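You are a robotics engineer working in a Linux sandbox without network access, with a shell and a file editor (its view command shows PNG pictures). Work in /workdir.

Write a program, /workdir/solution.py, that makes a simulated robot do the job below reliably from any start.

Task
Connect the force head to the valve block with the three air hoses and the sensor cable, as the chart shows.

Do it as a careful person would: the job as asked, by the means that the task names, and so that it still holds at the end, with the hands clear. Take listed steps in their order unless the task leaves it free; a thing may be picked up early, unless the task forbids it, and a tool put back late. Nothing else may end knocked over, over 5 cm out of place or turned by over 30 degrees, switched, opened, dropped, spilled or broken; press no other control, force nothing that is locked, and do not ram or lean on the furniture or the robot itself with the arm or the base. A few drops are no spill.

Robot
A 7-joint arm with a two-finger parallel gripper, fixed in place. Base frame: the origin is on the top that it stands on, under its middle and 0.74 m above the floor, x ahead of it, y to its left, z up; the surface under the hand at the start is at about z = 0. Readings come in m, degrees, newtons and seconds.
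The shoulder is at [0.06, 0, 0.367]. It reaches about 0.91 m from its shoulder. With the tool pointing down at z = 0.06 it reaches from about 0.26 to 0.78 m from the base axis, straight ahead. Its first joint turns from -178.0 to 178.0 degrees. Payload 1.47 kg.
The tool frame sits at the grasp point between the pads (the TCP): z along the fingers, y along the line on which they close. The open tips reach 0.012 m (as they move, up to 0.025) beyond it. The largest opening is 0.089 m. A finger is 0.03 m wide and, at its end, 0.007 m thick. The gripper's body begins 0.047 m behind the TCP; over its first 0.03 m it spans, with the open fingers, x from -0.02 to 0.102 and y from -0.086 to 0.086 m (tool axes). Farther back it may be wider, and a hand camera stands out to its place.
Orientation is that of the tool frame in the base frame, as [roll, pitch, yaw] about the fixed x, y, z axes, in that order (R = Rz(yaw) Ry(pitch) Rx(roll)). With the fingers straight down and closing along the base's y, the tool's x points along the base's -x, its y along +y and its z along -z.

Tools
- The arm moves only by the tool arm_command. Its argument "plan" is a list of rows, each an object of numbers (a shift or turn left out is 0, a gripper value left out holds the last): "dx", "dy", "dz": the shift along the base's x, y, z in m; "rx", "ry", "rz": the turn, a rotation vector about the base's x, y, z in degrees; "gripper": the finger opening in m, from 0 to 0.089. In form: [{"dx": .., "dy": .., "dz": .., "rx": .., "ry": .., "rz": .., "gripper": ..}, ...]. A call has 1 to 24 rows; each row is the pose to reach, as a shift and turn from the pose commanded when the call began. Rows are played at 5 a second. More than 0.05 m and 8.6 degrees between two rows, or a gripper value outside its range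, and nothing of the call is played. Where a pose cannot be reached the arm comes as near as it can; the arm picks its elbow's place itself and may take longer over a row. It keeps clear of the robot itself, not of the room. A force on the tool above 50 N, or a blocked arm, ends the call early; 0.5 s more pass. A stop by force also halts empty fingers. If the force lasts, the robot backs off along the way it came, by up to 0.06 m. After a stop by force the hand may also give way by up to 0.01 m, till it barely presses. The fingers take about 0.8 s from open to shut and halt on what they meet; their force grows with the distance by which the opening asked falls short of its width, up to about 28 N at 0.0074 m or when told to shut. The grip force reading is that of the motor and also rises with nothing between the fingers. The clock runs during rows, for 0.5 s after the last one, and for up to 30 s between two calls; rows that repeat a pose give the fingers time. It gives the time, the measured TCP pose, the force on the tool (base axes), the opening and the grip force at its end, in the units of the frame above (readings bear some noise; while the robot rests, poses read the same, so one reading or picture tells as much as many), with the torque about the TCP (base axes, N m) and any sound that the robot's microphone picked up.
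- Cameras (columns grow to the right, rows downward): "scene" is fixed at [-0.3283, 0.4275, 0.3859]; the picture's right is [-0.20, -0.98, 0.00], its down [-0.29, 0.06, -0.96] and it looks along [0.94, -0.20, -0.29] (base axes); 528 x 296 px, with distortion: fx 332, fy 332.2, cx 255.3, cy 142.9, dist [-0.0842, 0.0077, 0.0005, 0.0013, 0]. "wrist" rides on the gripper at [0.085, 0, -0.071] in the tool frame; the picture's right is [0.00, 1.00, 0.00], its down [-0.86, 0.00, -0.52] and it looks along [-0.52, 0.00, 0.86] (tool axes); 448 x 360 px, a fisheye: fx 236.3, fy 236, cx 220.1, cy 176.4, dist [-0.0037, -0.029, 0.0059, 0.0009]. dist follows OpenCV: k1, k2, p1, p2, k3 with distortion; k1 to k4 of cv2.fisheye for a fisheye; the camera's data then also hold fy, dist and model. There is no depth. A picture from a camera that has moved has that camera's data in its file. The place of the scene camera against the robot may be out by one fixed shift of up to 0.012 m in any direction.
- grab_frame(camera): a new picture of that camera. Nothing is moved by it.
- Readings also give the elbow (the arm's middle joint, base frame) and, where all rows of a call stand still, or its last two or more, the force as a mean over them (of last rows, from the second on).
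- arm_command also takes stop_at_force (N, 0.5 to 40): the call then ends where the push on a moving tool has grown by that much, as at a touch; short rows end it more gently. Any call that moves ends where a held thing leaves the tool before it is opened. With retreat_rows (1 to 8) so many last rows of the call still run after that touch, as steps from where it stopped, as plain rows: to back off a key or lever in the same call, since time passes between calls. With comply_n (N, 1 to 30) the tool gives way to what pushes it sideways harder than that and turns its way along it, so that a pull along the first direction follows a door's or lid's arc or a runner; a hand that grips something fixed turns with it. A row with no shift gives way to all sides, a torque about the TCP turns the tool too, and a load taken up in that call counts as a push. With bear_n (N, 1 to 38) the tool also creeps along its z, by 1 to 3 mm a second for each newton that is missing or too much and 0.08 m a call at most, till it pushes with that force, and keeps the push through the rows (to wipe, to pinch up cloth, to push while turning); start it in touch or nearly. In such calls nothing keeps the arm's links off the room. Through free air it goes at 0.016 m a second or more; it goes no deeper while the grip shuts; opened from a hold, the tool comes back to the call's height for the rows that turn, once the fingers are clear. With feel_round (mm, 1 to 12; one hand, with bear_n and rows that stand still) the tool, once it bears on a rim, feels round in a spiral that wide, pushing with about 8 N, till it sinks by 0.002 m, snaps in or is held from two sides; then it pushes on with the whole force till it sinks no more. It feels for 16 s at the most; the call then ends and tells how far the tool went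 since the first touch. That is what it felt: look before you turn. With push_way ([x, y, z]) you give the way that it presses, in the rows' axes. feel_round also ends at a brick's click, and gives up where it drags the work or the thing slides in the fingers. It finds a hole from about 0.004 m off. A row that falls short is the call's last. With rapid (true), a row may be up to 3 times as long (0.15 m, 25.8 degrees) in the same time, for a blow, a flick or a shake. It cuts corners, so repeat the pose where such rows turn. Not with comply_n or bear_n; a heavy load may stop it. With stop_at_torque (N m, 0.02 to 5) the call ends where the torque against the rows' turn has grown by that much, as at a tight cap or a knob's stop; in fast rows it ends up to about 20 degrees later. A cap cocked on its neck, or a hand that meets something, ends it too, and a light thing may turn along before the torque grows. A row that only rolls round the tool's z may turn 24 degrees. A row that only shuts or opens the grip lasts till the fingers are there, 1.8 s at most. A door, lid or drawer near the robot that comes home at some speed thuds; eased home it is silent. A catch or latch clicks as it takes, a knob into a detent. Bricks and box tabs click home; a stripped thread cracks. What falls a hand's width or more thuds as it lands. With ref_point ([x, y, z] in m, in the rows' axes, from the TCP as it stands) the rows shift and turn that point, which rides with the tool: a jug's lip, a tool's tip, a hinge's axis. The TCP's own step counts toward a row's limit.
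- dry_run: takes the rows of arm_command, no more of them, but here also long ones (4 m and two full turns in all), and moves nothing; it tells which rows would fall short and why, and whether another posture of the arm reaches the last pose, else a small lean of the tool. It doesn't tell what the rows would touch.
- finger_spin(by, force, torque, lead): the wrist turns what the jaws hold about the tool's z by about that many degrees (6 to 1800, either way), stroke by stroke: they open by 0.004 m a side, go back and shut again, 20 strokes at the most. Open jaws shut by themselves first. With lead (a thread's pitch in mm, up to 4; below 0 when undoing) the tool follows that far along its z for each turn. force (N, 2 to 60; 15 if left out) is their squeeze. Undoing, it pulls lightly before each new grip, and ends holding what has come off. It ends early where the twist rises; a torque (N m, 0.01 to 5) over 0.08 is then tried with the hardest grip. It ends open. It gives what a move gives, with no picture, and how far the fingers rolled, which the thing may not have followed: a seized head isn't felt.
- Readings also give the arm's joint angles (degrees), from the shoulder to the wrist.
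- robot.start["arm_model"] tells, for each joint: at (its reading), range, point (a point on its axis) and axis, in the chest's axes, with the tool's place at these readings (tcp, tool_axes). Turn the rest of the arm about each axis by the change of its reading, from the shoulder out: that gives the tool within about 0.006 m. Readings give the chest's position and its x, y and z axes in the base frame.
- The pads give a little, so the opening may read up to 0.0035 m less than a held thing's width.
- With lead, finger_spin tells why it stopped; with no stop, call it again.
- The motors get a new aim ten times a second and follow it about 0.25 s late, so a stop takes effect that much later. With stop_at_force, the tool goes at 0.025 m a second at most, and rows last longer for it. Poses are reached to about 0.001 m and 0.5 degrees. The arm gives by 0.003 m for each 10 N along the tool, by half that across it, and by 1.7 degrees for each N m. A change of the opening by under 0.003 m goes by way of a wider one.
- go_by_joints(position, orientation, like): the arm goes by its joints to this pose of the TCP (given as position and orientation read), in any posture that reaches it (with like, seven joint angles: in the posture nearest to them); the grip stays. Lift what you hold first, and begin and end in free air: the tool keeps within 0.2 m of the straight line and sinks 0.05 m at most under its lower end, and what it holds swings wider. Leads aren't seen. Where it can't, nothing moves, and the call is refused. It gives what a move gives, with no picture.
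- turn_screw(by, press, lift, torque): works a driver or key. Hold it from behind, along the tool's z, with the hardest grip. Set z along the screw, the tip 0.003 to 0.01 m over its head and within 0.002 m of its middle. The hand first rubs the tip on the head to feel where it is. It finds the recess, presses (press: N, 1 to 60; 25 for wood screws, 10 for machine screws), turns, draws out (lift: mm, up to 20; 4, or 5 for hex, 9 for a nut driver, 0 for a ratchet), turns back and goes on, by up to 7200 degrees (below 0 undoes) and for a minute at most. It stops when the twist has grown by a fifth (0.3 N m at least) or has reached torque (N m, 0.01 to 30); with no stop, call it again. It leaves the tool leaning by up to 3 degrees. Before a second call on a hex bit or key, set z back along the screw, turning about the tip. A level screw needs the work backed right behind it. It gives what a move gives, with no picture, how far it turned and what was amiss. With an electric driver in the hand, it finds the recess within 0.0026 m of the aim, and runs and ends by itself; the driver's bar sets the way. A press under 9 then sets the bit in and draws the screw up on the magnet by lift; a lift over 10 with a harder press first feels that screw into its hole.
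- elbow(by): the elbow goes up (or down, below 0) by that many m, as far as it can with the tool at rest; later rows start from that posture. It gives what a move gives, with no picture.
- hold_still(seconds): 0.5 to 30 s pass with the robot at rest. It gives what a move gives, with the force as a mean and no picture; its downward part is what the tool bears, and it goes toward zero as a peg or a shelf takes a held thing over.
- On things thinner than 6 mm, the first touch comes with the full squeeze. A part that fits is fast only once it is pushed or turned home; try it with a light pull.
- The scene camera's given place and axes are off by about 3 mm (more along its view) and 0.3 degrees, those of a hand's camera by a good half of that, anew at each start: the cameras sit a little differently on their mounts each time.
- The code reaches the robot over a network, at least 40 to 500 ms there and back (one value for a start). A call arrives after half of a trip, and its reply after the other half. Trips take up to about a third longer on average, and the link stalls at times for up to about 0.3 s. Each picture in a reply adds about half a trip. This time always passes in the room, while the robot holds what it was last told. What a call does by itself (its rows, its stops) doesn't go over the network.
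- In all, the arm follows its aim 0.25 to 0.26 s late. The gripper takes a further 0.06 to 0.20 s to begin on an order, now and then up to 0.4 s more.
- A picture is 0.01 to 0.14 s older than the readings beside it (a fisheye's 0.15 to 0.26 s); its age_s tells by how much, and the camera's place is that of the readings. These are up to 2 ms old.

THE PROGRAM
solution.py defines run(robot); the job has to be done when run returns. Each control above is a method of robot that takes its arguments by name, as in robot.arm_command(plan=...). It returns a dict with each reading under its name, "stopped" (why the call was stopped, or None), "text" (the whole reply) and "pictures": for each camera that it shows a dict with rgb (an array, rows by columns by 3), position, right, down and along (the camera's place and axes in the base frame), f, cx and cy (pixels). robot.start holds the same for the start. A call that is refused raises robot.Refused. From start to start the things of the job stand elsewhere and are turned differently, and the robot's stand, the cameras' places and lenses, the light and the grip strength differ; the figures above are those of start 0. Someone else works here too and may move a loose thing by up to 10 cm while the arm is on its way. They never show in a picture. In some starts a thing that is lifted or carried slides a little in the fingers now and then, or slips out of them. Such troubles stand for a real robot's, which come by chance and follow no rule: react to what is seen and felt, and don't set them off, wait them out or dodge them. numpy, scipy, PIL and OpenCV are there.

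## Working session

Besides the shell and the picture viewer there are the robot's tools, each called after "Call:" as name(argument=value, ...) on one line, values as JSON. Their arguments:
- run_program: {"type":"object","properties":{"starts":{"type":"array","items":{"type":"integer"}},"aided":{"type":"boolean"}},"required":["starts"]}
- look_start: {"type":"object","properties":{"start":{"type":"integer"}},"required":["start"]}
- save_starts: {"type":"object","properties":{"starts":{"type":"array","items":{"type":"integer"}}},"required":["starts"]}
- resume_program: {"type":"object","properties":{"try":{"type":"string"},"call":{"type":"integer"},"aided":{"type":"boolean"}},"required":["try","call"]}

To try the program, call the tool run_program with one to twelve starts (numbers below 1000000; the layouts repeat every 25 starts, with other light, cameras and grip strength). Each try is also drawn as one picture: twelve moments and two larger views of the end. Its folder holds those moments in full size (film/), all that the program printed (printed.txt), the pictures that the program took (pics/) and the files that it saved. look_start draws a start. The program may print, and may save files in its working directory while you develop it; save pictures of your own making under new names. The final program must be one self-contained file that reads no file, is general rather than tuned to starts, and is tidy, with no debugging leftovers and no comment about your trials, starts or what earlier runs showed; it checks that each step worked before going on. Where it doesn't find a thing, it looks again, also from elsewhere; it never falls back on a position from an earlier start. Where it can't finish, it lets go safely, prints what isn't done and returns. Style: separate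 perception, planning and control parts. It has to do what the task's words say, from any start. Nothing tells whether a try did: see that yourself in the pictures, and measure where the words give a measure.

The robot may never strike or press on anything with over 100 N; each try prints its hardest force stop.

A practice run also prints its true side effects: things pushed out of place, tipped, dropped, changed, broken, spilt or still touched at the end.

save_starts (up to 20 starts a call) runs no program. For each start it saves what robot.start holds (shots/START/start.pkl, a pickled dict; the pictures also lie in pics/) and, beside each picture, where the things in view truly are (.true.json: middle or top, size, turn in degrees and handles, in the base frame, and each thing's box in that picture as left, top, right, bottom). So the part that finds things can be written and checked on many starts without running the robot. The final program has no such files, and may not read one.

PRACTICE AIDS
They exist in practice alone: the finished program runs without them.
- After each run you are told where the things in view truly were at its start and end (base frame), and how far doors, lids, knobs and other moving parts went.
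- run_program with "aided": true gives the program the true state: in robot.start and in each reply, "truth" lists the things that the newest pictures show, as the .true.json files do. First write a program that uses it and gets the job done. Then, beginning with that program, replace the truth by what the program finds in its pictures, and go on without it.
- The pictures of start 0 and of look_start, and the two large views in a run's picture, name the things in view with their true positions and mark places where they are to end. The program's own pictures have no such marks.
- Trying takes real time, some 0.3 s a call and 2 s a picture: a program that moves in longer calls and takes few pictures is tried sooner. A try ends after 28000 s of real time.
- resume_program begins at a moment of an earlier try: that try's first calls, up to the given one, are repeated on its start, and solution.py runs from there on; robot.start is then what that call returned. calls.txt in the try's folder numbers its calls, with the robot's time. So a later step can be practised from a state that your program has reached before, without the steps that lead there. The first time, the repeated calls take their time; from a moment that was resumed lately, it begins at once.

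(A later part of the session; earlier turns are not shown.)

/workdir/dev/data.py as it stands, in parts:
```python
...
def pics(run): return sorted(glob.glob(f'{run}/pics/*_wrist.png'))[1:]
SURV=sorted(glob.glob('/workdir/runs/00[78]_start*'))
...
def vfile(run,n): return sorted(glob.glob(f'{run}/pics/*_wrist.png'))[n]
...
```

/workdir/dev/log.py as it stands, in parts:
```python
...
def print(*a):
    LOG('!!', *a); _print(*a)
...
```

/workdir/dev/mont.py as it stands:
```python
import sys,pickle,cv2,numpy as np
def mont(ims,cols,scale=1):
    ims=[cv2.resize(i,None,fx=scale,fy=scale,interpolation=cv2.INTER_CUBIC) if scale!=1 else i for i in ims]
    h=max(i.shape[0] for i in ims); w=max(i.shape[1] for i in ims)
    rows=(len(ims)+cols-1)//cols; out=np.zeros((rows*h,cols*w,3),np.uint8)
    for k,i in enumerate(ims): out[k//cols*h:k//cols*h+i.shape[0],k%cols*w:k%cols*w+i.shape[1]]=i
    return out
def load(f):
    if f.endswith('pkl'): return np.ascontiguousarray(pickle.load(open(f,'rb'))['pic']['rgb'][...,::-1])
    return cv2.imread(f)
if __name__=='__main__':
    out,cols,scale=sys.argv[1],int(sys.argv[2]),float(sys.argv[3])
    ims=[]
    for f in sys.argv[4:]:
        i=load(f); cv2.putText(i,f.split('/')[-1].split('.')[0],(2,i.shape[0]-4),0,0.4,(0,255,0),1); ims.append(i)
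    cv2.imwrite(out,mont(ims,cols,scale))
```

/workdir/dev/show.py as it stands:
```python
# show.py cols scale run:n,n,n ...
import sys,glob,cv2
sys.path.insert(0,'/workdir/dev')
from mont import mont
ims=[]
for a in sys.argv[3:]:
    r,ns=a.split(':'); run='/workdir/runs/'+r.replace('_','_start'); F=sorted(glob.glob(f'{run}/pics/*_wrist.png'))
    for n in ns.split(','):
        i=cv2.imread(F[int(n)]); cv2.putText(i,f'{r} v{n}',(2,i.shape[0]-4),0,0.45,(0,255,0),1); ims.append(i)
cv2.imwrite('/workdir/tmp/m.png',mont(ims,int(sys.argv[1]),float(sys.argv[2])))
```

View /workdir/start0/pics/000_scene.png

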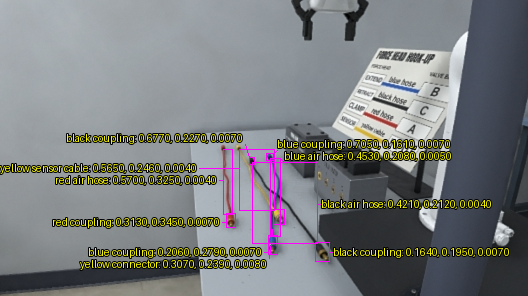

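```bash
cd /workdir && for s in 0 8; do echo == $s; cut -c1-190 runs/011_start$s/log.txt | grep -v ' down \| tug ' | head -110; done
```

```text
== 0
t51 v13 plan yellow -1 G(P(0.4123 0.2414 0.025 h-180.2) st0.133 f-180) P(0.4543 0.2801 0.025 h-180.1)
t55 v14 seen G(P(0.4124 0.2415 0.025 h-182.4) st0.133 f-182) None 0.0000
t57 v15 seen G(P(0.4124 0.2417 0.025 h-182.4) st0.133 f-182) None 0.0000
t64 v15 grip [0.41 0.24 0.0254] 0.0045
t76 v16 plan yellow -1 G(P(0.3557 0.2746 0.025 h-175.4) st0.033 f-175) None
t80 v17 seen G(P(0.3556 0.2748 0.025 h-175.5) st0.033 f-176) Plug([0.35 0.27 0.0075] h-175.5 s0.56) 0.0001
t82 v18 seen G(P(0.3554 0.2749 0.025 h-175.0) st0.033 f-175) Plug([0.35 0.27 0.0075] h-175.0 s0.60) 0.0937
t82 v18 !! the yellow lead's plug on the near block: another lead is in the way
t89 v19 plan yellow -1 G(P(0.3987 0.2795 0.025 h-176.0) st0.077 f-176) P(0.4568 0.2765 0.025 h-165.1)
t93 v20 seen G(P(0.3988 0.2800 0.025 h-177.5) st0.077 f-178) None 0.0000
t95 v21 seen G(P(0.3988 0.2798 0.025 h-176.5) st0.077 f-177) None 0.0000
t102 v21 grip [0.40 0.28 0.0261] 0.0040
t114 v22 plan yellow -1 G(P(0.4152 0.2658 0.025 h-165.3) st0.033 f-165) None
t118 v23 seen G(P(0.4149 0.2664 0.025 h-164.9) st0.033 f-165) Plug([0.41 0.26 0.0075] h-164.9 s0.57) 0.0005
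t120 v24 seen G(P(0.4146 0.2659 0.025 h-165.0) st0.033 f-165) Plug([0.41 0.26 0.0075] h-165.0 s0.61) 0.0811
t127 v24 grip [0.41 0.27 0.0253] 0.0148
t132 v25 held [-0.31 -1.25 -0.15] 0.67 0.94 0.55 0.0148
t138 v25 pushed 0.0159 snap [-0.0005 -0.0102 0.0006] [0.0000 8.51 -0.84] stopped in row 3: it sank and bears again, or is held from two sides; the commanded pose is now the measured one
t148 v26 plan yellow 1 G(P(0.7252 0.2605 0.025 h-6.9) st0.125 f-7) P(0.5854 0.2888 0.025 h-15.0)
t152 v27 seen G(P(0.7252 0.2602 0.025 h-7.7) st0.125 f-8) None 0.0000
t154 v28 seen G(P(0.7251 0.2595 0.025 h-9.2) st0.125 f-9) None 0.0000
t162 v28 grip [0.73 0.26 0.0263] 0.0046
t175 v29 plan yellow 1 G(P(0.6755 0.2651 0.025 h-29.6) st0.033 f-30) None
t179 v30 seen G(P(0.6758 0.2649 0.025 h-31.1) st0.033 f-31) Plug([0.68 0.26 0.0075] h-31.1 s0.58) 0.0000
t181 v31 seen G(P(0.6762 0.2645 0.025 h-31.8) st0.033 f-32) Plug([0.68 0.26 0.0075] h-31.8 s0.62) 0.0643
t181 v31 !! the yellow lead's plug on the far block: another lead is in the way
t187 v32 plan yellow 1 G(P(0.6385 0.2887 0.025 h-34.5) st0.077 f-34) P(0.5918 0.2914 0.025 h-15.0)
t190 v33 seen G(P(0.6380 0.2880 0.025 h-30.7) st0.077 f-31) None 0.0000
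t192 v34 seen G(P(0.6380 0.2880 0.025 h-30.7) st0.077 f-31) None 0.0000
t200 v34 grip [0.64 0.29 0.0253] 0.0041
t213 v35 plan yellow 1 G(P(0.6325 0.2747 0.025 h-39.6) st0.033 f-40) None
t216 v36 seen G(P(0.6328 0.2744 0.025 h-39.6) st0.033 f-40) Plug([0.64 0.27 0.0075] h-39.6 s0.57) 0.0000
t219 v37 seen G(P(0.6331 0.2744 0.025 h-39.5) st0.033 f-40) Plug([0.64 0.27 0.0075] h-39.5 s0.63) 0.0401
t226 v37 grip [0.63 0.27 0.0261] 0.0145
t230 v38 held [-0.58 -3.29 -0.97] -0.45 0.60 0.53 0.0145
t237 v38 pushed 0.0160 snap [-0.0003 -0.0113 0.0014] [0.0200 11.23 -0.74] stopped in row 3: it sank and bears again, or is held from two sides; the commanded pose is now the measured one
t247 v39 plan red -1 G(P(0.3204 0.3439 0.025 h-186.1) st0.033 f-186) None
t251 v40 seen G(P(0.3201 0.3443 0.025 h-186.1) st0.033 f-186) Plug([0.31 0.35 0.0075] h173.9 s0.54) 0.0000
t253 v41 seen G(P(0.3202 0.3449 0.025 h-185.7) st0.033 f-186) Plug([0.31 0.35 0.0075] h174.3 s0.56) 0.11
t253 v41 !! the red lead's plug on the near block: another lead is in the way
t260 v42 plan red -1 G(P(0.3640 0.3392 0.025 h-183.8) st0.077 f-184) P(0.3568 0.3066 0.025 h-165.1)
t265 v43 seen G(P(0.3640 0.3395 0.025 h-182.3) st0.077 f-182) None 0.0000
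t267 v44 seen G(P(0.3640 0.3397 0.025 h-183.8) st0.077 f-184) None 0.0001
t274 v44 grip [0.36 0.34 0.0254] 0.0052
t286 v45 plan red -1 G(P(0.3145 0.2964 0.025 h-167.4) st0.033 f-167) None
t290 v46 seen G(P(0.3145 0.2969 0.025 h-167.4) st0.033 f-167) Plug([0.31 0.30 0.0075] h-167.4 s0.60) 0.0191
t292 v47 seen G(P(0.3137 0.2969 0.025 h-167.1) st0.033 f-167) Plug([0.31 0.30 0.0075] h-167.1 s0.59) 0.12
t298 v47 grip [0.31 0.30 0.0260] 0.0149
t304 v48 held [-1.42 -0.95 -2.51] -2.78 -0.40 0.51 0.0149
t311 v48 pushed 0.0155 snap [-0.0001 -0.0155 -0.0017] [-0.0100 9.64 -0.34] stopped in row 3: it sank and bears again, or is held from two sides; the commanded pose is now the measured one
t321 v49 plan red 1 G(P(0.6949 0.3235 0.025 h1.3) st0.085 f1) P(0.6241 0.2934 0.025 h-15.0)
t325 v50 seen G(P(0.6950 0.3225 0.025 h1.3) st0.085 f1) None 0.0001
t327 v51 seen G(P(0.6950 0.3225 0.025 h1.3) st0.085 f1) None 0.0005
t334 v51 grip [0.69 0.32 0.0263] 0.0057
t346 v52 plan red 1 G(P(0.6792 0.2810 0.025 h-30.7) st0.033 f-31) None
t349 v53 seen G(P(0.6793 0.2802 0.025 h-31.1) st0.033 f-31) Plug([0.69 0.28 0.0075] h-31.1 s0.59) 0.0104
t352 v54 seen G(P(0.6802 0.2800 0.025 h-31.5) st0.033 f-31) Plug([0.69 0.28 0.0075] h-31.5 s0.66) 0.0830
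t352 v54 !! the red lead's plug on the far block: another lead is in the way
t358 v55 plan red 1 G(P(0.6416 0.3045 0.025 h-27.9) st0.077 f-28) P(0.6162 0.3469 0.025 h-30.0)
t361 v56 seen G(P(0.6407 0.3027 0.025 h-25.6) st0.077 f-26) None 0.0140
t363 v57 seen G(P(0.6411 0.3035 0.025 h-27.1) st0.077 f-27) None 0.0242
t370 v57 grip [0.64 0.30 0.0260] 0.0055
t382 v58 plan red 1 G(P(0.6602 0.3350 0.025 h-23.1) st0.033 f-23) None
t385 v59 seen G(P(0.6605 0.3345 0.025 h-24.4) st0.033 f-24) Plug([0.67 0.33 0.0075] h-24.4 s0.60) 0.0000
t387 v60 seen G(P(0.6611 0.3342 0.025 h-24.3) st0.033 f-24) Plug([0.67 0.33 0.0075] h-24.3 s0.64) 0.0896
t394 v60 grip [0.66 0.33 0.0261] 0.0151
t399 v61 held [-0.94 -2.29 -1.79] -2.26 -0.13 0.49 0.0149
t406 v61 pushed 0.0149 snap [0.0007 -0.0157 -0.0003] [-0.0900 9.83 -0.60] stopped in row 3: it sank and bears again, or is held from two sides; the commanded pose is now the measured one
t416 v62 plan blue -1 G(P(0.2113 0.2765 0.025 h-195.2) st0.033 f-195) None
t422 v63 seen G(P(0.2122 0.2767 0.025 h-196.3) st0.033 f-196) Plug([0.21 0.28 0.0075] h163.7 s0.64) 0.0000
t424 v64 seen G(P(0.2115 0.2772 0.025 h-195.9) st0.033 f-196) Plug([0.20 0.28 0.0075] h164.1 s0.69) 0.0720
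t424 v64 !! the blue lead's plug on the near block: another lead is in the way
t432 v65 plan blue -1 G(P(0.2539 0.2636 0.025 h-195.6) st0.077 f-196) P(0.2568 0.2467 0.025 h-165.1)
t437 v66 seen G(P(0.2541 0.2643 0.025 h-193.4) st0.077 f-193) None 0.0000
t439 v67 seen G(P(0.2541 0.2645 0.025 h-194.9) st0.077 f-195) None 0.0129
t446 v67 grip [0.25 0.26 0.0254] 0.0052
t458 v68 plan blue -1 G(P(0.2080 0.2395 0.025 h-177.5) st0.033 f-178) None
t463 v69 seen G(P(0.2083 0.2397 0.025 h-178.3) st0.033 f-178) Plug([0.20 0.24 0.0075] h-178.3 s0.66) 0.0001
t466 v70 seen G(P(0.2079 0.2397 0.025 h-177.7) st0.033 f-178) Plug([0.20 0.24 0.0075] h-177.7 s0.71) 0.0779
t473 v70 grip [0.21 0.24 0.0257] 0.0147
t478 v71 held [-1.02 -0.34 -2.00] -2.52 0.30 0.60 0.0147
t485 v71 pushed 0.0153 snap [0.0001 -0.0108 0.0016] [-1.19 10.36 -0.71] stopped in row 3: it sank and bears again, or is held from two sides; the commanded pose is now the measured one
t494 v72 plan black -1 G(P(0.2164 0.1916 0.025 h-178.5) st0.077 f-179) P(0.2568 0.2467 0.025 h-165.1)
t499 v73 seen G(P(0.2164 0.1926 0.025 h-178.5) st0.077 f-179) None 0.0000
t502 v74 seen G(P(0.2164 0.1926 0.025 h-178.5) st0.077 f-179) None 0.0000
t508 v74 grip [0.22 0.19 0.0263] 0.0055
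t521 v75 plan black -1 G(P(0.2138 0.2356 0.025 h-166.8) st0.033 f-167) None
t524 v76 seen G(P(0.2134 0.2353 0.025 h-168.5) st0.033 f-168) Plug([0.21 0.23 0.0075] h-168.5 s0.79) 0.0000
t527 v77 seen G(P(0.2129 0.2351 0.025 h-167.8) st0.033 f-168) Plug([0.21 0.23 0.0075] h-167.8 s0.81) 0.0000
t534 v77 grip [0.21 0.24 0.0261] 0.0148
t539 v78 held [-0.46 1.38 5.06] 8.62 -0.0798 0.74 0.0148
t551 v78 pushed 0.0098 None [-0.0005 -0.0131 0.0050] [-0.30 8.86 0.10] stopped in row 3: the arm was blocked (arm near the robot's body); the commanded pose is now the measured one
t557 v78 !! Stopped: the arm fell short of a pose
t557 v78 !! Not done: the black lead's plug on the far block; the blue lead's plug on the far block
== 8
t37 v10 plan yellow -1 G(P(0.3954 0.2380 0.025 h-122.4) st0.253 f-122) P(0.4105 0.3188 0.025 h-135.1)
t41 v11 seen G(P(0.3954 0.2380 0.025 h-120.2) st0.253 f-120) None 0.0904
t41 v11 !! the yellow lead's plug on the near block: another lead is in the way
t44 v12 plan yellow -1 G(P(0.3950 0.2385 0.025 h-124.3) st0.253 f-124) P(0.4105 0.3188 0.025 h-135.1)
t48 v13 seen G(P(0.3959 0.2379 0.025 h-120.6) st0.253 f-121) None 0.0871
t50 v14 seen G(P(0.3957 0.2381 0.025 h-119.1) st0.253 f-119) None 0.0994
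t61 v15 plan yellow -1 G(P(0.4091 0.2585 0.025 h-127.6) st0.277 f-128) P(0.4310 0.3605 0.025 h-135.1)
t65 v16 seen G(P(0.4092 0.2586 0.025 h-121.9) st0.277 f-122) None 0.0402
t67 v17 seen G(P(0.4095 0.2585 0.025 h-121.7) st0.277 f-122) None 0.0398
t74 v17 grip [0.41 0.26 0.0253] 0.0053
t87 v18 plan yellow -1 G(P(0.3425 0.1824 0.025 h-110.5) st0.077 f-111) P(0.3212 0.1874 0.025 h-135.1)
t90 v19 seen G(P(0.3419 0.1827 0.025 h-111.3) st0.077 f-111) None 0.0000
t92 v20 seen G(P(0.3418 0.1827 0.025 h-110.0) st0.077 f-110) None 0.0000
t99 v20 grip [0.34 0.18 0.0253] 0.0039
t112 v21 plan yellow -1 G(P(0.2904 0.1555 0.025 h-135.3) st0.033 f-135) None
t116 v22 seen G(P(0.2902 0.1553 0.025 h-135.4) st0.033 f-135) Plug([0.29 0.15 0.0075] h-135.4 s0.49) 0.0000
t118 v23 seen G(P(0.2898 0.1550 0.025 h-135.2) st0.033 f-135) Plug([0.28 0.15 0.0075] h-135.2 s0.54) 0.0000
t125 v23 grip [0.29 0.16 0.0252] 0.0151
t131 v24 held [1.30 -0.68 -1.24] -1.04 0.38 0.48 0.0151
t137 v24 pushed 0.0156 snap [0.0070 -0.0076 0.0009] [-6.41 5.98 0.78] stopped in row 3: it sank and bears again, or is held from two sides; the commanded pose is now the measured one
t146 v25 plan yellow 1 G(P(0.5692 0.4728 0.025 h-137.3) st0.101 f43) P(0.3943 0.4970 0.025 h-150.1)
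t150 v26 seen G(P(0.5691 0.4729 0.025 h-135.1) st0.101 f45) None 0.0001
t152 v27 seen G(P(0.5691 0.4729 0.025 h-135.1) st0.101 f45) None 0.0000
t159 v27 grip [0.57 0.47 0.0254] 0.0044
t173 v28 plan yellow 1 G(P(0.4381 0.5736 0.025 h-123.3) st0.077 f57) P(0.3902 0.4206 0.025 h-150.1)
t177 v29 seen G(P(0.4376 0.5740 0.025 h-123.3) st0.077 f57) None 0.0000
t179 v30 seen G(P(0.4376 0.5740 0.025 h-122.5) st0.077 f57) None 0.0000
t186 v30 grip [0.44 0.57 0.0263] 0.0044
t200 v31 plan yellow 1 G(P(0.4369 0.4540 0.025 h-5.1) st0.033 f-5) None
t202 v32 seen G(P(0.4369 0.4536 0.025 h-6.0) st0.033 f-6) Plug([0.44 0.45 0.0075] h-6.0 s0.53) 0.0000
t205 v33 seen G(P(0.4378 0.4532 0.025 h-4.9) st0.033 f-5) Plug([0.44 0.45 0.0075] h-4.9 s0.60) 0.0000
t212 v33 grip [0.44 0.45 0.0253] 0.0148
t216 v34 held [0.78 -0.68 -0.72] -0.31 -0.90 0.50 0.0148
t222 v34 pushed 0.0155 snap [0.0070 -0.0072 0.0011] [-6.51 5.05 1.68] stopped in row 3: it sank and bears again, or is held from two sides; the commanded pose is now the measured one
t233 v35 plan red -1 G(P(0.1667 0.2848 0.025 h-144.2) st0.033 f-144) None
t237 v36 seen G(P(0.1657 0.2848 0.025 h-143.8) st0.033 f-144) Plug([0.16 0.28 0.0075] h-143.8 s0.52) 0.0000
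t240 v37 seen G(P(0.1649 0.2843 0.025 h-143.8) st0.033 f-144) Plug([0.16 0.28 0.0075] h-143.8 s0.52) 0.0000
t246 v37 grip [0.17 0.28 0.0261] 0.0149
t252 v38 held [1.26 -1.05 -2.10] -2.56 -0.67 0.47 0.0149
t258 v38 pushed 0.0156 snap [0.0073 -0.0072 0.0013] [-6.07 6.29 -0.19] stopped in row 3: it sank and bears again, or is held from two sides; the commanded pose is now the measured one
t268 v39 plan red 1 G(P(0.5023 0.5468 0.025 h43.9) st0.033 f44) None
t272 v40 seen G(P(0.5025 0.5472 0.025 h43.5) st0.033 f43) Plug([0.51 0.55 0.0075] h43.5 s0.55) 0.0000
t274 v41 seen G(P(0.5031 0.5478 0.025 h43.6) st0.033 f44) Plug([0.51 0.55 0.0075] h43.6 s0.59) 0.0000
t281 v41 grip [0.50 0.55 0.0259] 0.0149
t287 v42 held [0.78 -0.42 -1.68] -1.55 -0.46 0.54 0.0153
t293 v42 pushed 0.0154 snap [0.0085 -0.0074 0.0009] [-7.67 6.57 0.32] stopped in row 3: it sank and bears again, or is held from two sides; the commanded pose is now the measured one
t303 v43 plan blue -1 G(P(0.2307 0.2665 0.025 h-145.6) st0.033 f-146) None
t307 v44 seen G(P(0.2306 0.2666 0.025 h-145.7) st0.033 f-146) Plug([0.22 0.26 0.0075] h-145.7 s0.61) 0.0000
t310 v45 seen G(P(0.2297 0.2661 0.025 h-146.0) st0.033 f-146) Plug([0.22 0.26 0.0075] h-146.0 s0.65) 0.0000
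t317 v45 grip [0.23 0.27 0.0253] 0.0149
t323 v46 held [1.10 -0.49 -2.21] -1.92 -0.28 0.55 0.0149
t329 v46 pushed 0.0158 snap [0.0070 -0.0073 0.0008] [-5.29 6.62 -0.23] stopped in row 3: it sank and bears again, or is held from two sides; the commanded pose is now the measured one
t342 v48 plan black -1 G(P(0.3677 0.3078 0.025 h-139.6) st0.141 f-140) P(0.2995 0.3565 0.025 h-135.1)
t347 v49 seen G(P(0.3670 0.3086 0.025 h-141.1) st0.141 f-141) None 0.0000
t349 v50 seen G(P(0.3669 0.3088 0.025 h-141.4) st0.141 f-141) None 0.0000
t355 v50 grip [0.37 0.31 0.0254] 0.0051
t372 v52 plan black -1 G(P(0.3785 0.3531 0.025 h-141.9) st0.213 f-142) P(0.3861 0.3346 0.025 h-150.1)
t377 v53 seen G(P(0.3787 0.3529 0.025 h-143.4) st0.213 f-143) None 0.0322
t379 v54 seen G(P(0.3789 0.3527 0.025 h-144.9) st0.213 f-145) None 0.0312
t393 v56 plan black -1 G(P(0.2603 0.2221 0.025 h-119.2) st0.033 f-119) None
t396 v57 !! the black lead's plug on the near block: it does not lie where it was seen
t404 v59 plan black -1 G(P(0.2903 0.2735 0.025 h-123.1) st0.093 f-123) P(0.2389 0.3180 0.025 h-120.1)
t408 v60 seen G(P(0.2890 0.2744 0.025 h-121.6) st0.093 f-122) None 0.13
t410 v61 seen G(P(0.2890 0.2744 0.025 h-120.9) st0.093 f-121) None 0.12
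t424 v63 plan black -1 G(P(0.3149 0.3048 0.025 h-138.2) st0.133 f-138) P(0.2590 0.3526 0.025 h-120.1)
t428 v64 seen G(P(0.3144 0.3054 0.025 h-137.0) st0.133 f-137) None 0.15
t430 v65 seen G(P(0.3152 0.3046 0.025 h-140.7) st0.133 f-141) None 0.18
t445 v67 plan black -1 G(P(0.3789 0.3521 0.025 h-140.2) st0.213 f-140) P(0.3861 0.3346 0.025 h-150.1)
t449 v68 seen G(P(0.3789 0.3523 0.025 h-144.0) st0.213 f-144) None 0.0502
t451 v69 seen G(P(0.3790 0.3521 0.025 h-144.0) st0.213 f-144) None 0.0602
t465 v71 plan black -1 G(P(0.2592 0.2229 0.025 h-119.9) st0.033 f-120) None
t469 v72 !! the black lead's plug on the near block: it does not lie where it was seen
t473 v73 plan black 1 G(P(0.6014 0.4590 0.025 h16.3) st0.101 f16) P(0.4970 0.4319 0.025 h14.9)
t477 v74 seen G(P(0.6014 0.4590 0.025 h16.3) st0.101 f16) None 0.0000
t479 v75 seen G(P(0.6014 0.4590 0.025 h16.3) st0.101 f16) None 0.0000
t487 v75 grip [0.60 0.46 0.0253] 0.0052
t499 v76 plan black 1 G(P(0.5625 0.4575 0.025 h27.2) st0.033 f27) None
t503 v77 seen G(P(0.5638 0.4586 0.025 h27.2) st0.033 f27) Plug([0.57 0.46 0.0075] h27.2 s0.76) 0.0000
t506 v78 seen G(P(0.5648 0.4588 0.025 h27.2) st0.033 f27) Plug([0.57 0.46 0.0075] h27.2 s0.81) 0.0000
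t515 v78 grip [0.56 0.46 0.0256] 0.0150
t520 v79 held [0.84 -0.45 5.82] 10.91 0.58 0.77 0.0150
t528 v79 pushed 0.0140 snap [0.0101 -0.0108 0.0051] [-6.54 5.22 0.37] stopped in row 3: it sank and bears again, or is held from two sides; the commanded pose is now the measured one
t538 v80 plan blue 1 G(P(0.4642 0.4805 0.025 h33.3) st0.033 f33) None
t541 v81 seen G(P(0.4643 0.4810 0.025 h32.7) st0.033 f33) Plug([0.47 0.48 0.0075] h32.7 s0.62) 0.0000
t544 v82 seen G(P(0.4647 0.4812 0.025 h32.9) st0.033 f33) Plug([0.47 0.49 0.0075] h32.9 s0.68) 0.0000
t551 v82 grip [0.47 0.48 0.0255] 0.0145
t556 v83 held [0.77 -0.0519 -0.53] -0.18 0.25 0.57 0.0145
t563 v83 pushed 0.0147 snap [0.0097 -0.0115 -0.0004] [-6.68 5.21 0.0600] stopped in row 3: it sank and bears again, or is held from two sides; the commanded pose is now the measured one
t574 v84 sits yellow -1 0.49 [-0.24 -0.61 0.0000] [0.43 0.90 0.62]
t574 v84 sits red -1 0.50 [0.10 -0.22 0.0000] [0.73 0.78 0.64]
t574 v84 sits blue -1 0.56 [0.73 -0.55 0.0000] [0.68 0.85 0.64]
t578 v85 sits yellow 1 0.46 [-0.29 -0.60 0.0000] [0.41 0.90 0.50]
t578 v85 sits black 1 0.79 [-0.71 0.88 0.0000] [0.72 0.94 0.87]
t578 v85 sits red 1 0.52 [-0.31 -0.0554 0.0000] [0.75 0.80 0.59]
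t578 v85 sits blue 1 0.62 [0.0826 -1.15 0.0000] [0.69 0.88 0.66]
t581 v86 plan black -1 G(P(0.2205 0.2250 0.025 h-129.4) st0.109 f-129) P(0.2470 0.3318 0.025 h-120.1)
t585 v87 seen G(P(0.2207 0.2249 0.025 h-125.7) st0.109 f-126) None 0.0000
t587 v88 seen G(P(0.2218 0.2245 0.025 h-129.9) st0.109 f-130) None 0.0000
t594 v88 grip [0.22 0.22 0.0252] 0.0050
t607 v89 plan black -1 G(P(0.1657 0.2859 0.025 h-136.8) st0.077 f-137) P(0.2203 0.3148 0.025 h-120.1)
t611 v90 seen G(P(0.1660 0.2858 0.025 h-139.8) st0.077 f-140) None 0.0000
t613 v91 seen G(P(0.1660 0.2858 0.025 h-140.3) st0.077 f-140) None 0.0000
t620 v91 grip [0.17 0.29 0.0252] 0.0052
t632 v92 plan black -1 G(P(0.1540 0.3092 0.025 h-144.9) st0.077 f-145) P(0.2203 0.3148 0.025 h-120.1)
t637 v93 seen G(P(0.1547 0.3083 0.025 h-148.4) st0.077 f-148) None 0.0000
t639 v94 seen G(P(0.1547 0.3083 0.025 h-146.2) st0.077 f-146) None 0.0000
t645 v94 grip [0.16 0.31 0.0253] 0.0053
t658 v95 plan black -1 G(P(0.1601 0.2918 0.025 h-139.1) st0.077 f-139) P(0.2203 0.3148 0.025 h-120.1)
t662 v96 seen G(P(0.1608 0.2910 0.025 h-139.1) st0.077 f-139) None 0.0000
t664 v97 seen G(P(0.1612 0.2905 0.025 h-140.6) st0.077 f-141) None 0.0000
```

```bash
cd /workdir && python - <<'E'
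import pickle,numpy as np
np.set_printoptions(precision=4,suppress=True,linewidth=170)
d=pickle.load(open('shots/0/start.pkl','rb'))
import pprint
pprint.pprint(d['arm_model'],width=170,compact=True)
print([k for k in d])
E
head -c 1800 runs/011_start0/replies.txt
```

```text
{'at': [66.9, -36.6, -35.62, 131.08, -20.59, 80.67, -139.54],
 'axis': [[0.0, 0.0, 1.0], [-0.9198, 0.3923, 0.0], [-0.2339, -0.5484, 0.8028], [-0.5643, 0.749, 0.3472], [0.7505, 0.6406, -0.1621], [-0.6492, 0.7606, 0.0001],
          [-0.0001, 0.0001, -1.0]],
 'point': [[0.06, 0.0, 0.0], [0.06, 0.0, 0.0], [-0.0085, -0.1607, 0.2353], [0.033, -0.1412, 0.2607], [0.3167, 0.0651, 0.2768], [0.3167, 0.0651, 0.2768],
           [0.3745, 0.1145, 0.1798]],
 'range': [[-175.0, 175.0], [-116.0, 118.0], [-175.0, 175.0], [-3.0, 181.0], [-175.0, 175.0], [-95.0, 178.0], [-175.0, 175.0]],
 'slides': [False, False, False, False, False, False, False],
 'tcp': [0.3745, 0.1145, 0.03],
 'tool_axes': [[-1.0, -0.0004, 0.0001], [-0.0004, 1.0, 0.0001], [-0.0001, 0.0001, -1.0]]}
['stopped', 'text', 'time_s', 'position', 'orientation', 'wrist_force', 'torque', 'width', 'finger_force', 'joint angles', 'elbow', 'chest position', 'chest axes', 'pictures', 'arm_model']
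--- P(0.3800 0.2800 0.420 h0.0) 0.089 {}
time_s: 2.5
position: [0.3787, 0.2804, 0.4195]
orientation: [-180.0, 0.0, -180.0]
wrist_force: [0.0, 0.1, 0.4]
torque: [0.02, 0.0, -0.01]
width: 0.0888
finger_force: 0.0
joint angles: [76.0, -12.7, -30.9, 113.1, -6.6, 77.9, -133.0]
elbow: [0.0798, -0.0259, 0.6623]
joints allow a turn about the tool's z of: [310.0, -40.0]
chest position: [-0.0, -0.0001, 0.3668]
chest axes: [[1.0, 0.0, 0.0], [0.0, 1.0, 0.0], [0.0, 0.0, 1.0]]
--- P(0.4200 0.3000 0.250 h-75.0) None {}
time_s: 7.8
position: [0.4202, 0.3002, 0.2502]
orientation: [180.0, 19.9, 104.8]
wrist_force: [0.0, -0.9, -0.2]
mean force: [0.18, 0.19, -0.11]
torque: [0.02, -0.01, 0.01]
width: 0.0888
finger_force: 0.2
joint angles: [44.6, 12.7, 2.8, 113.9, -19.0, 65.7, -47.7]
elbow: [0.1376, 0.0835, 0.6388]
joints allow a turn about the tool's z of: [230.0, -130.0]
chest position: [-0.0, -0.0001, 0.3668]
chest axes: [[1.0, 0.0, 0.0], [0.0, 1.0, 0.0], [0.0, 0.0, 1.0]]
--- P(0.3816 0.1506 0.186 h-132.0) None {}
time_s: 11.6
position: [0.3824, 0.1504, 0.1851]
orientation: [180.0, 11.9, 48.2]
wrist_force: [-0.3, -0.7, 0.5]
mean force: [0.09, 0.19, -0.05]
torque: [0.0, -0.01, 0.01]
width: 0.0888
finger_force: 0.0
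joint angles: [33.8, 0.3, -6.6, 141.0, -5.5, 50.1, -17.0]
elbow: [0.1063, 0.0269, 0.6603]
joints allow a turn about the tool's z of: [190.0, -150.0]
chest position: [-0.0, -0.0001, 0.3668]
chest axes: [[1.0, 0.0, 0.0], [0.0, 1.0, 0.0], [0.0, 0.0, 1.0]]
--- P(0.3329 0.1490 0.145 h-90.0) None {}
time_s: 14.2
position: [0.3326, 0.1488, 0.1449]
orientation: [179.9, 36.1, 89.9]
wrist_force: [-0.1, -0.8, -0.3]
mean force: [-0.24, -0.11, 0.04]
torque: [0.0, 0.01, 0.01]
width: 0.0888
finger_force: 0.1
joint angles: [43.1, 10.3, 1.5, 140.3, -29.3, 60.0, -23.5]
elbow: [0.1339, 0.072, 0.646
```

```bash
cd /workdir && python dev/show.py 3 1.2 011_8:10,47,48,55,56,57 && cp tmp/m.png tmp/m1.png && python dev/show.py 3 1.2 011_8:53,54,60,61,86,89
```

```text
(no output)
```

View /workdir/tmp/m1.png

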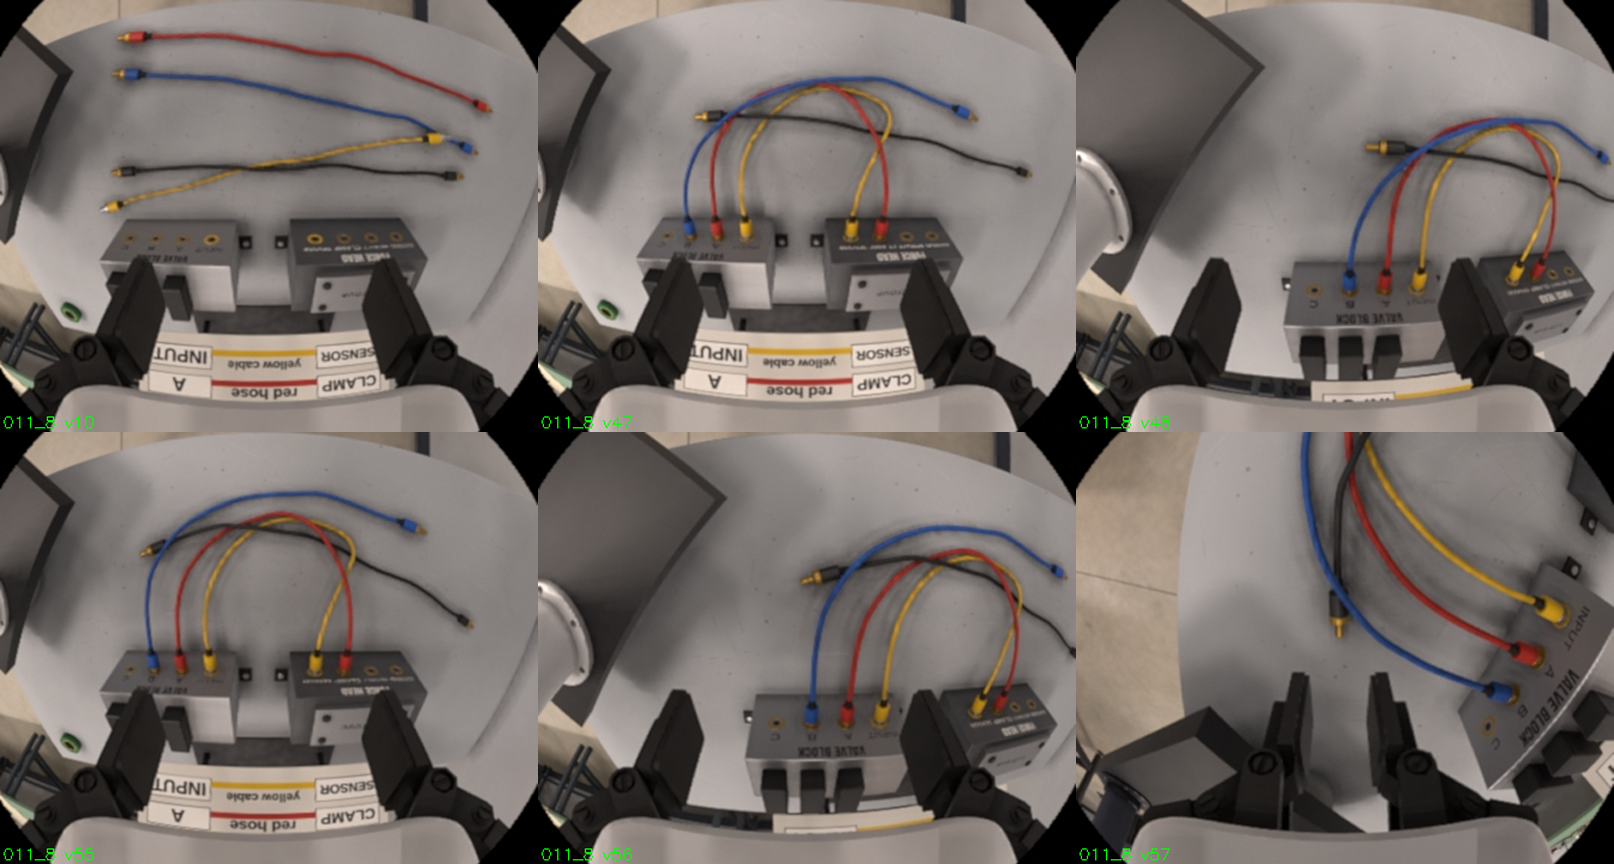

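View /workdir/tmp/m.png

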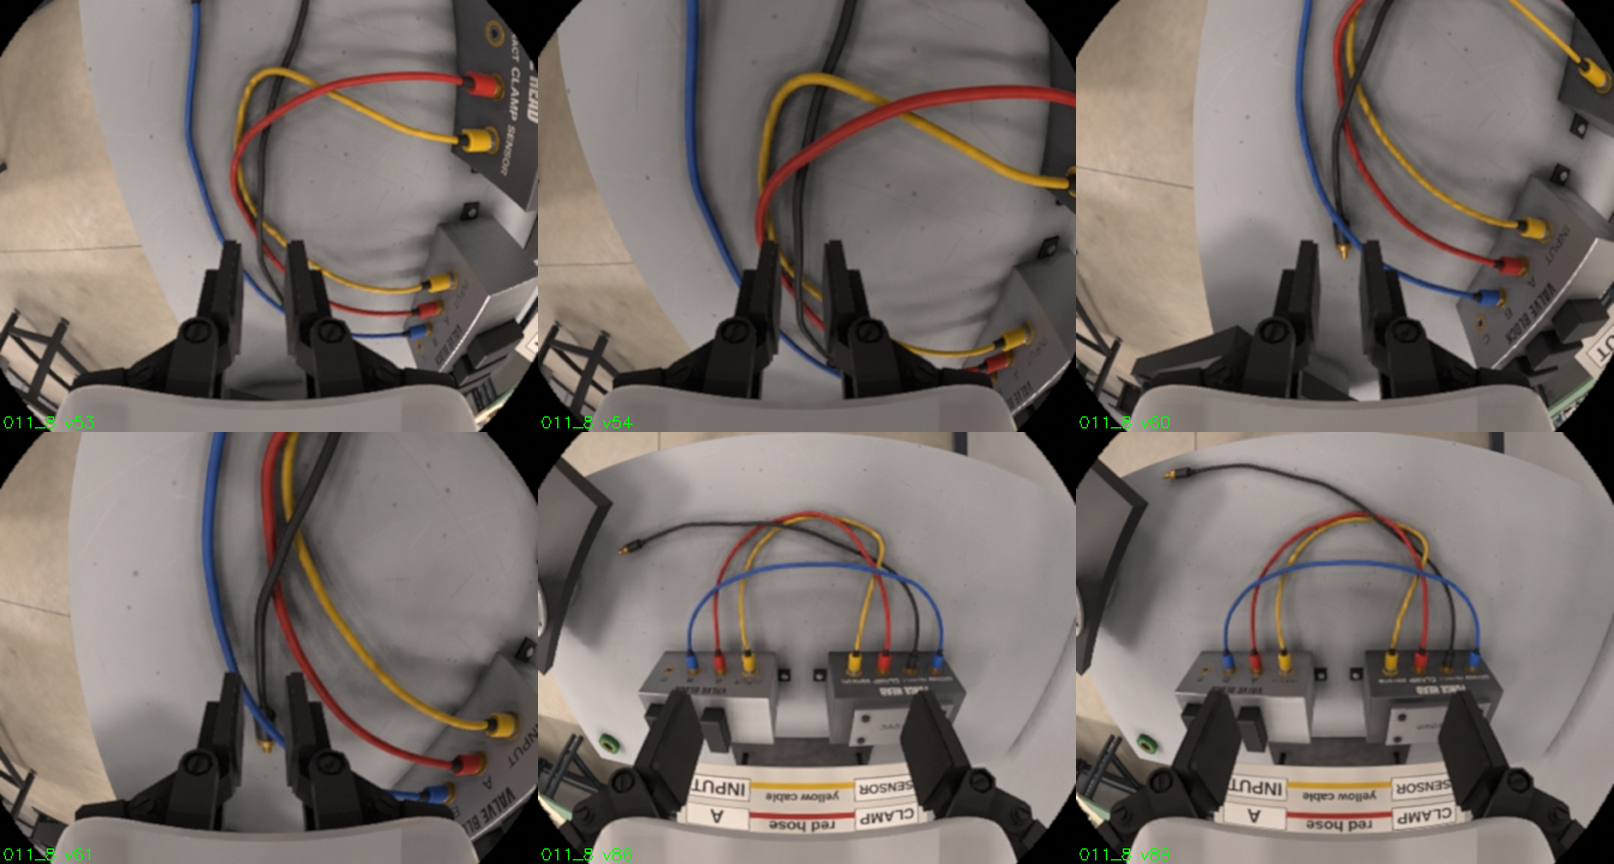

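```bash
cd /workdir && cut -c1-150 runs/011_start15/log.txt | grep ' plan \|!!' | head -24; cut -c1-150 runs/011_start9/log.txt | grep ' plan \|!!' | head -40;  python dev/show.py 3 1.1 011_15:10,33,36,39,42,45
```

```text
t45 v10 plan yellow -1 G(P(0.3744 0.2605 0.025 h-165.4) st0.077 f-165) P(0.3768 0.3517 0.025 h-165.0)
t72 v13 plan yellow -1 G(P(0.3198 0.3427 0.025 h-167.3) st0.033 f-167) None
t78 v15 !! the yellow lead's plug on the near block: another lead is in the way
t86 v16 plan yellow -1 G(P(0.3621 0.3547 0.025 h-167.1) st0.077 f-167) P(0.4168 0.3667 0.025 h-165.0)
t112 v19 plan yellow -1 G(P(0.3505 0.3654 0.025 h-170.0) st0.033 f-170) None
t150 v23 plan yellow 1 G(P(0.7213 0.2635 0.025 h-12.3) st0.125 f-12) P(0.6093 0.3153 0.025 h-45.0)
t176 v26 plan yellow 1 G(P(0.7023 0.2495 0.025 h-40.3) st0.033 f-40) None
t183 v28 !! the yellow lead's plug on the far block: another lead is in the way
t189 v29 plan yellow 1 G(P(0.6687 0.2773 0.025 h-38.0) st0.077 f-38) P(0.6362 0.3022 0.025 h-30.0)
t218 v32 plan yellow 1 G(P(0.6835 0.2790 0.025 h-41.8) st0.033 f-42) None
t256 v36 plan red -1 G(P(0.2041 0.2585 0.025 h-163.8) st0.077 f-164) P(0.2568 0.2617 0.025 h-165.0)
t283 v39 plan red -1 G(P(0.2144 0.2527 0.025 h-167.6) st0.033 f-168) None
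t290 v41 !! the red lead's plug on the near block: another lead is in the way
t298 v42 plan red -1 G(P(0.2572 0.2632 0.025 h-163.6) st0.077 f-164) P(0.2568 0.3067 0.025 h-165.0)
t332 v47 !! the red lead's plug on the near block: the lead was not found
t344 v50 !! the red lead's plug on the near block: the lead was not found
t355 v53 !! the red lead's plug on the near block: the lead was not found
t366 v56 !! the red lead's plug on the near block: the lead was not found
t378 v59 !! the red lead's plug on the far block: the lead was not found
t389 v62 !! the red lead's plug on the far block: the lead was not found
t400 v65 !! the red lead's plug on the far block: the lead was not found
t412 v68 !! the red lead's plug on the far block: the lead was not found
t423 v71 !! the red lead's plug on the far block: the lead was not found
t434 v74 !! the red lead's plug on the far block: the lead was not found
t43 v10 plan yellow -1 G(P(0.4615 0.1672 0.025 h-167.5) st0.165 f-167) P(0.4633 0.2704 0.025 h-164.9)
t72 v13 plan yellow -1 G(P(0.3793 0.2411 0.025 h-157.9) st0.077 f-158) P(0.3583 0.2624 0.025 h-164.9)
t101 v16 plan yellow -1 G(P(0.3146 0.2502 0.025 h-163.2) st0.033 f-163) None
t108 v18 !! the yellow lead's plug on the near block: another lead is in the way
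t115 v19 plan yellow -1 G(P(0.3567 0.2624 0.025 h-163.9) st0.077 f-164) P(0.4183 0.2625 0.025 h-164.9)
t144 v22 plan yellow -1 G(P(0.3768 0.2505 0.025 h-163.8) st0.033 f-164) None
t185 v26 plan yellow 1 G(P(0.7296 0.2500 0.025 h-10.9) st0.125 f-11) P(0.5469 0.2752 0.025 h-14.9)
t217 v29 plan yellow 1 G(P(0.6443 0.2596 0.025 h-48.4) st0.033 f-48) None
t255 v33 plan red -1 G(P(0.2971 0.3452 0.025 h-187.5) st0.033 f-187) None
t295 v37 plan red 1 G(P(0.7021 0.3066 0.025 h-0.1) st0.093 f-0) P(0.6158 0.2665 0.025 h0.1)
t307 v39 !! the red lead's plug on the far block: the fingers came down on something
t315 v40 plan red 1 G(P(0.7010 0.3068 0.025 h-0.2) st0.093 f-0) P(0.6158 0.2665 0.025 h0.1)
t345 v43 plan red 1 G(P(0.6773 0.2538 0.025 h-21.7) st0.033 f-22) None
t385 v47 plan blue -1 G(P(0.2201 0.2876 0.025 h-173.2) st0.077 f-173) P(0.2583 0.2623 0.025 h-164.9)
t414 v50 plan blue -1 G(P(0.2151 0.2512 0.025 h-168.7) st0.033 f-169) None
t455 v54 plan black -1 G(P(0.2169 0.1867 0.025 h-175.3) st0.077 f-175) P(0.2583 0.2323 0.025 h-164.9)
t473 v56 !! the black lead's plug on the near block: the arm fell short of a pose
t479 v56 !! Stopped: the arm fell short of a pose
t479 v56 !! Not done: the black lead's plug on the near block; the black lead's plug on the far block; the blue lead's plug on the far block
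```

View /workdir/tmp/m.png

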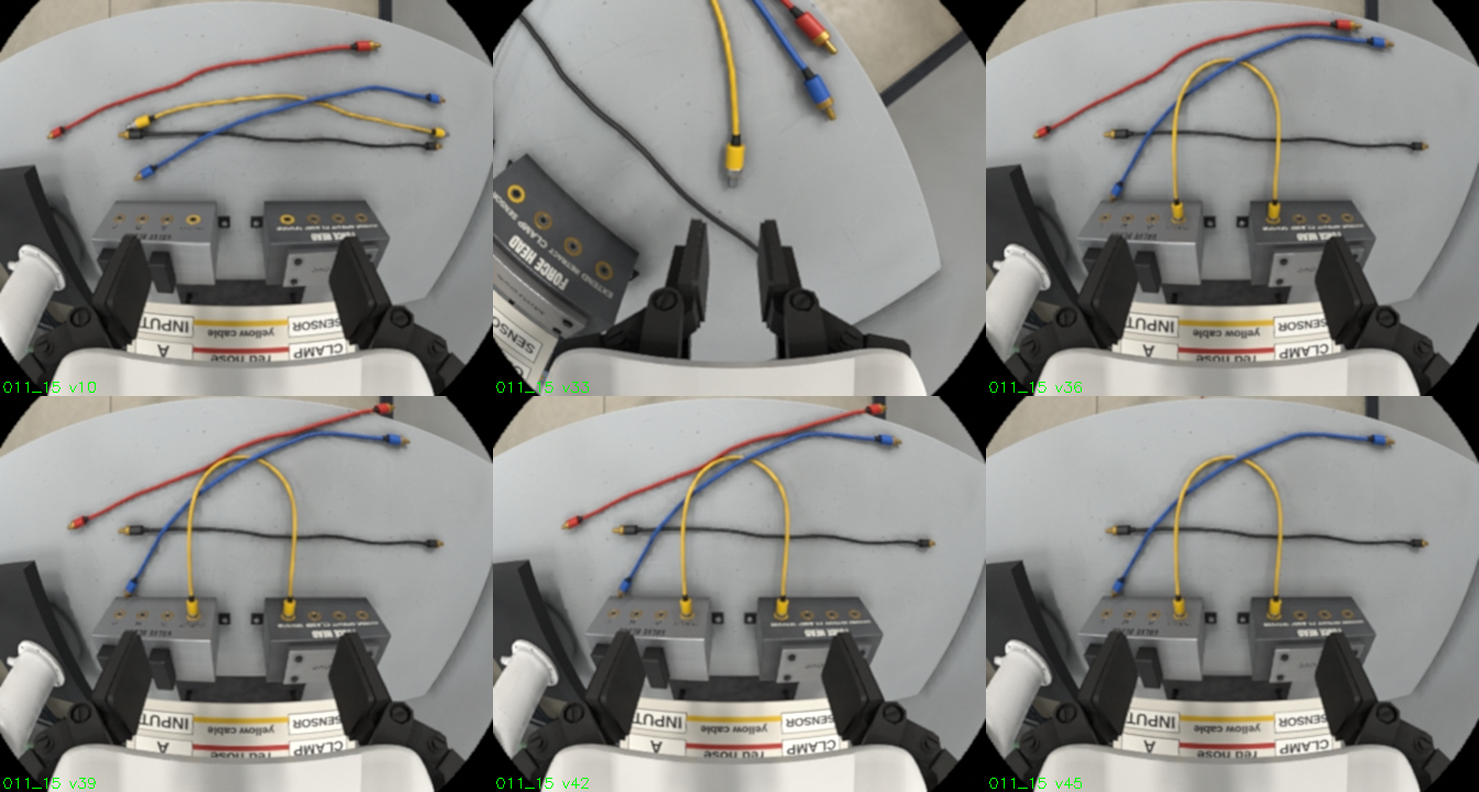

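```bash
cd /workdir && python - <<'E'
import json
t=json.load(open('shots/15/pics/000_scene.true.json'))
for x in t['things']: print(json.dumps(x)[:330])
E
python - <<'E'
import sys; sys.path.insert(0,'/workdir/dev')
from data import *
ims=[]
for r in SURV+['/workdir/runs/011_start0']:
    F=pics(r); i=cv2.imread(F[7] if '011' not in r else vfile(r,13))[:230]; cv2.putText(i,r.split('start')[1],(200,15),0,0.6,(0,255,0),2); ims.append(i)
cv2.imwrite('/workdir/tmp/m.png',mont(ims,3,1.15))
E
```

```text
{"name": "red air hose", "centre": [0.404, 0.309, 0.004], "corners": [[0.177, 0.253, 0.007], [0.177, 0.253, 0.007], [0.631, 0.365, 0.007], [0.631, 0.365, 0.007]], "top_z": 0.007, "box": [214, 157, 310, 239]}
{"name": "red coupling", "centre": [0.654, 0.37, 0.007], "size": [0.015, 0.015, 0.052], "yaw": 102.0, "tilt": 90, "foot_top_z": [0.0, 0.015], "box": [205, 150, 214, 158]}
{"name": "red coupling", "centre": [0.153, 0.248, 0.007], "size": [0.015, 0.015, 0.052], "yaw": 101.0, "tilt": 90, "foot_top_z": [0.0, 0.015], "box": [310, 237, 324, 250]}
{"name": "blue air hose", "centre": [0.556, 0.263, 0.007], "corners": [[0.341, 0.174, 0.008], [0.341, 0.174, 0.008], [0.782, 0.311, 0.007], [0.782, 0.311, 0.007]], "top_z": 0.01, "box": [210, 130, 302, 192]}
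{"name": "blue coupling", "centre": [0.806, 0.311, 0.007], "size": [0.015, 0.015, 0.052], "yaw": 79.0, "tilt": 90, "foot_top_z": [0.0, 0.015], "box": [205, 122, 211, 130]}
{"name": "blue coupling", "centre": [0.32, 0.162, 0.008], "size": [0.015, 0.015, 0.052], "yaw": -151.0, "tilt": 89, "foot_top_z": [0.0, 0.016], "box": [302, 191, 317, 199]}
{"name": "yellow sensor cable", "centre": [0.58, 0.265, 0.003], "corners": [[0.349, 0.254, 0.007], [0.349, 0.254, 0.007], [0.812, 0.251, 0.007], [0.812, 0.251, 0.007]], "top_z": 0.007, "box": [221, 121, 279, 199]}
{"name": "yellow connector", "centre": [0.836, 0.251, 0.007], "size": [0.015, 0.015, 0.052], "yaw": 87.0, "tilt": 90, "foot_top_z": [0.0, 0.015], "box": [215, 114, 222, 122]}
{"name": "yellow connector", "centre": [0.325, 0.248, 0.007], "size": [0.015, 0.015, 0.052], "yaw": 103.0, "tilt": 90, "foot_top_z": [0.0, 0.015], "box": [279, 198, 293, 209]}
{"name": "black air hose", "centre": [0.567, 0.219, 0.004], "corners": [[0.334, 0.229, 0.007], [0.334, 0.229, 0.007], [0.801, 0.222, 0.007], [0.801, 0.222, 0.007]], "top_z": 0.007, "box": [229, 121, 289, 199]}
{"name": "black coupling", "centre": [0.825, 0.223, 0.007], "size": [0.015, 0.015, 0.052], "yaw": 88.0, "tilt": 90, "foot_top_z": [0.0, 0.015], "box": [222, 114, 230, 122]}
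{"name": "black coupling", "centre": [0.31, 0.23, 0.007], "size": [0.015, 0.015, 0.052], "yaw": 80.0, "tilt": 90, "foot_top_z": [0.0, 0.015], "box": [288, 198, 298, 210]}
```

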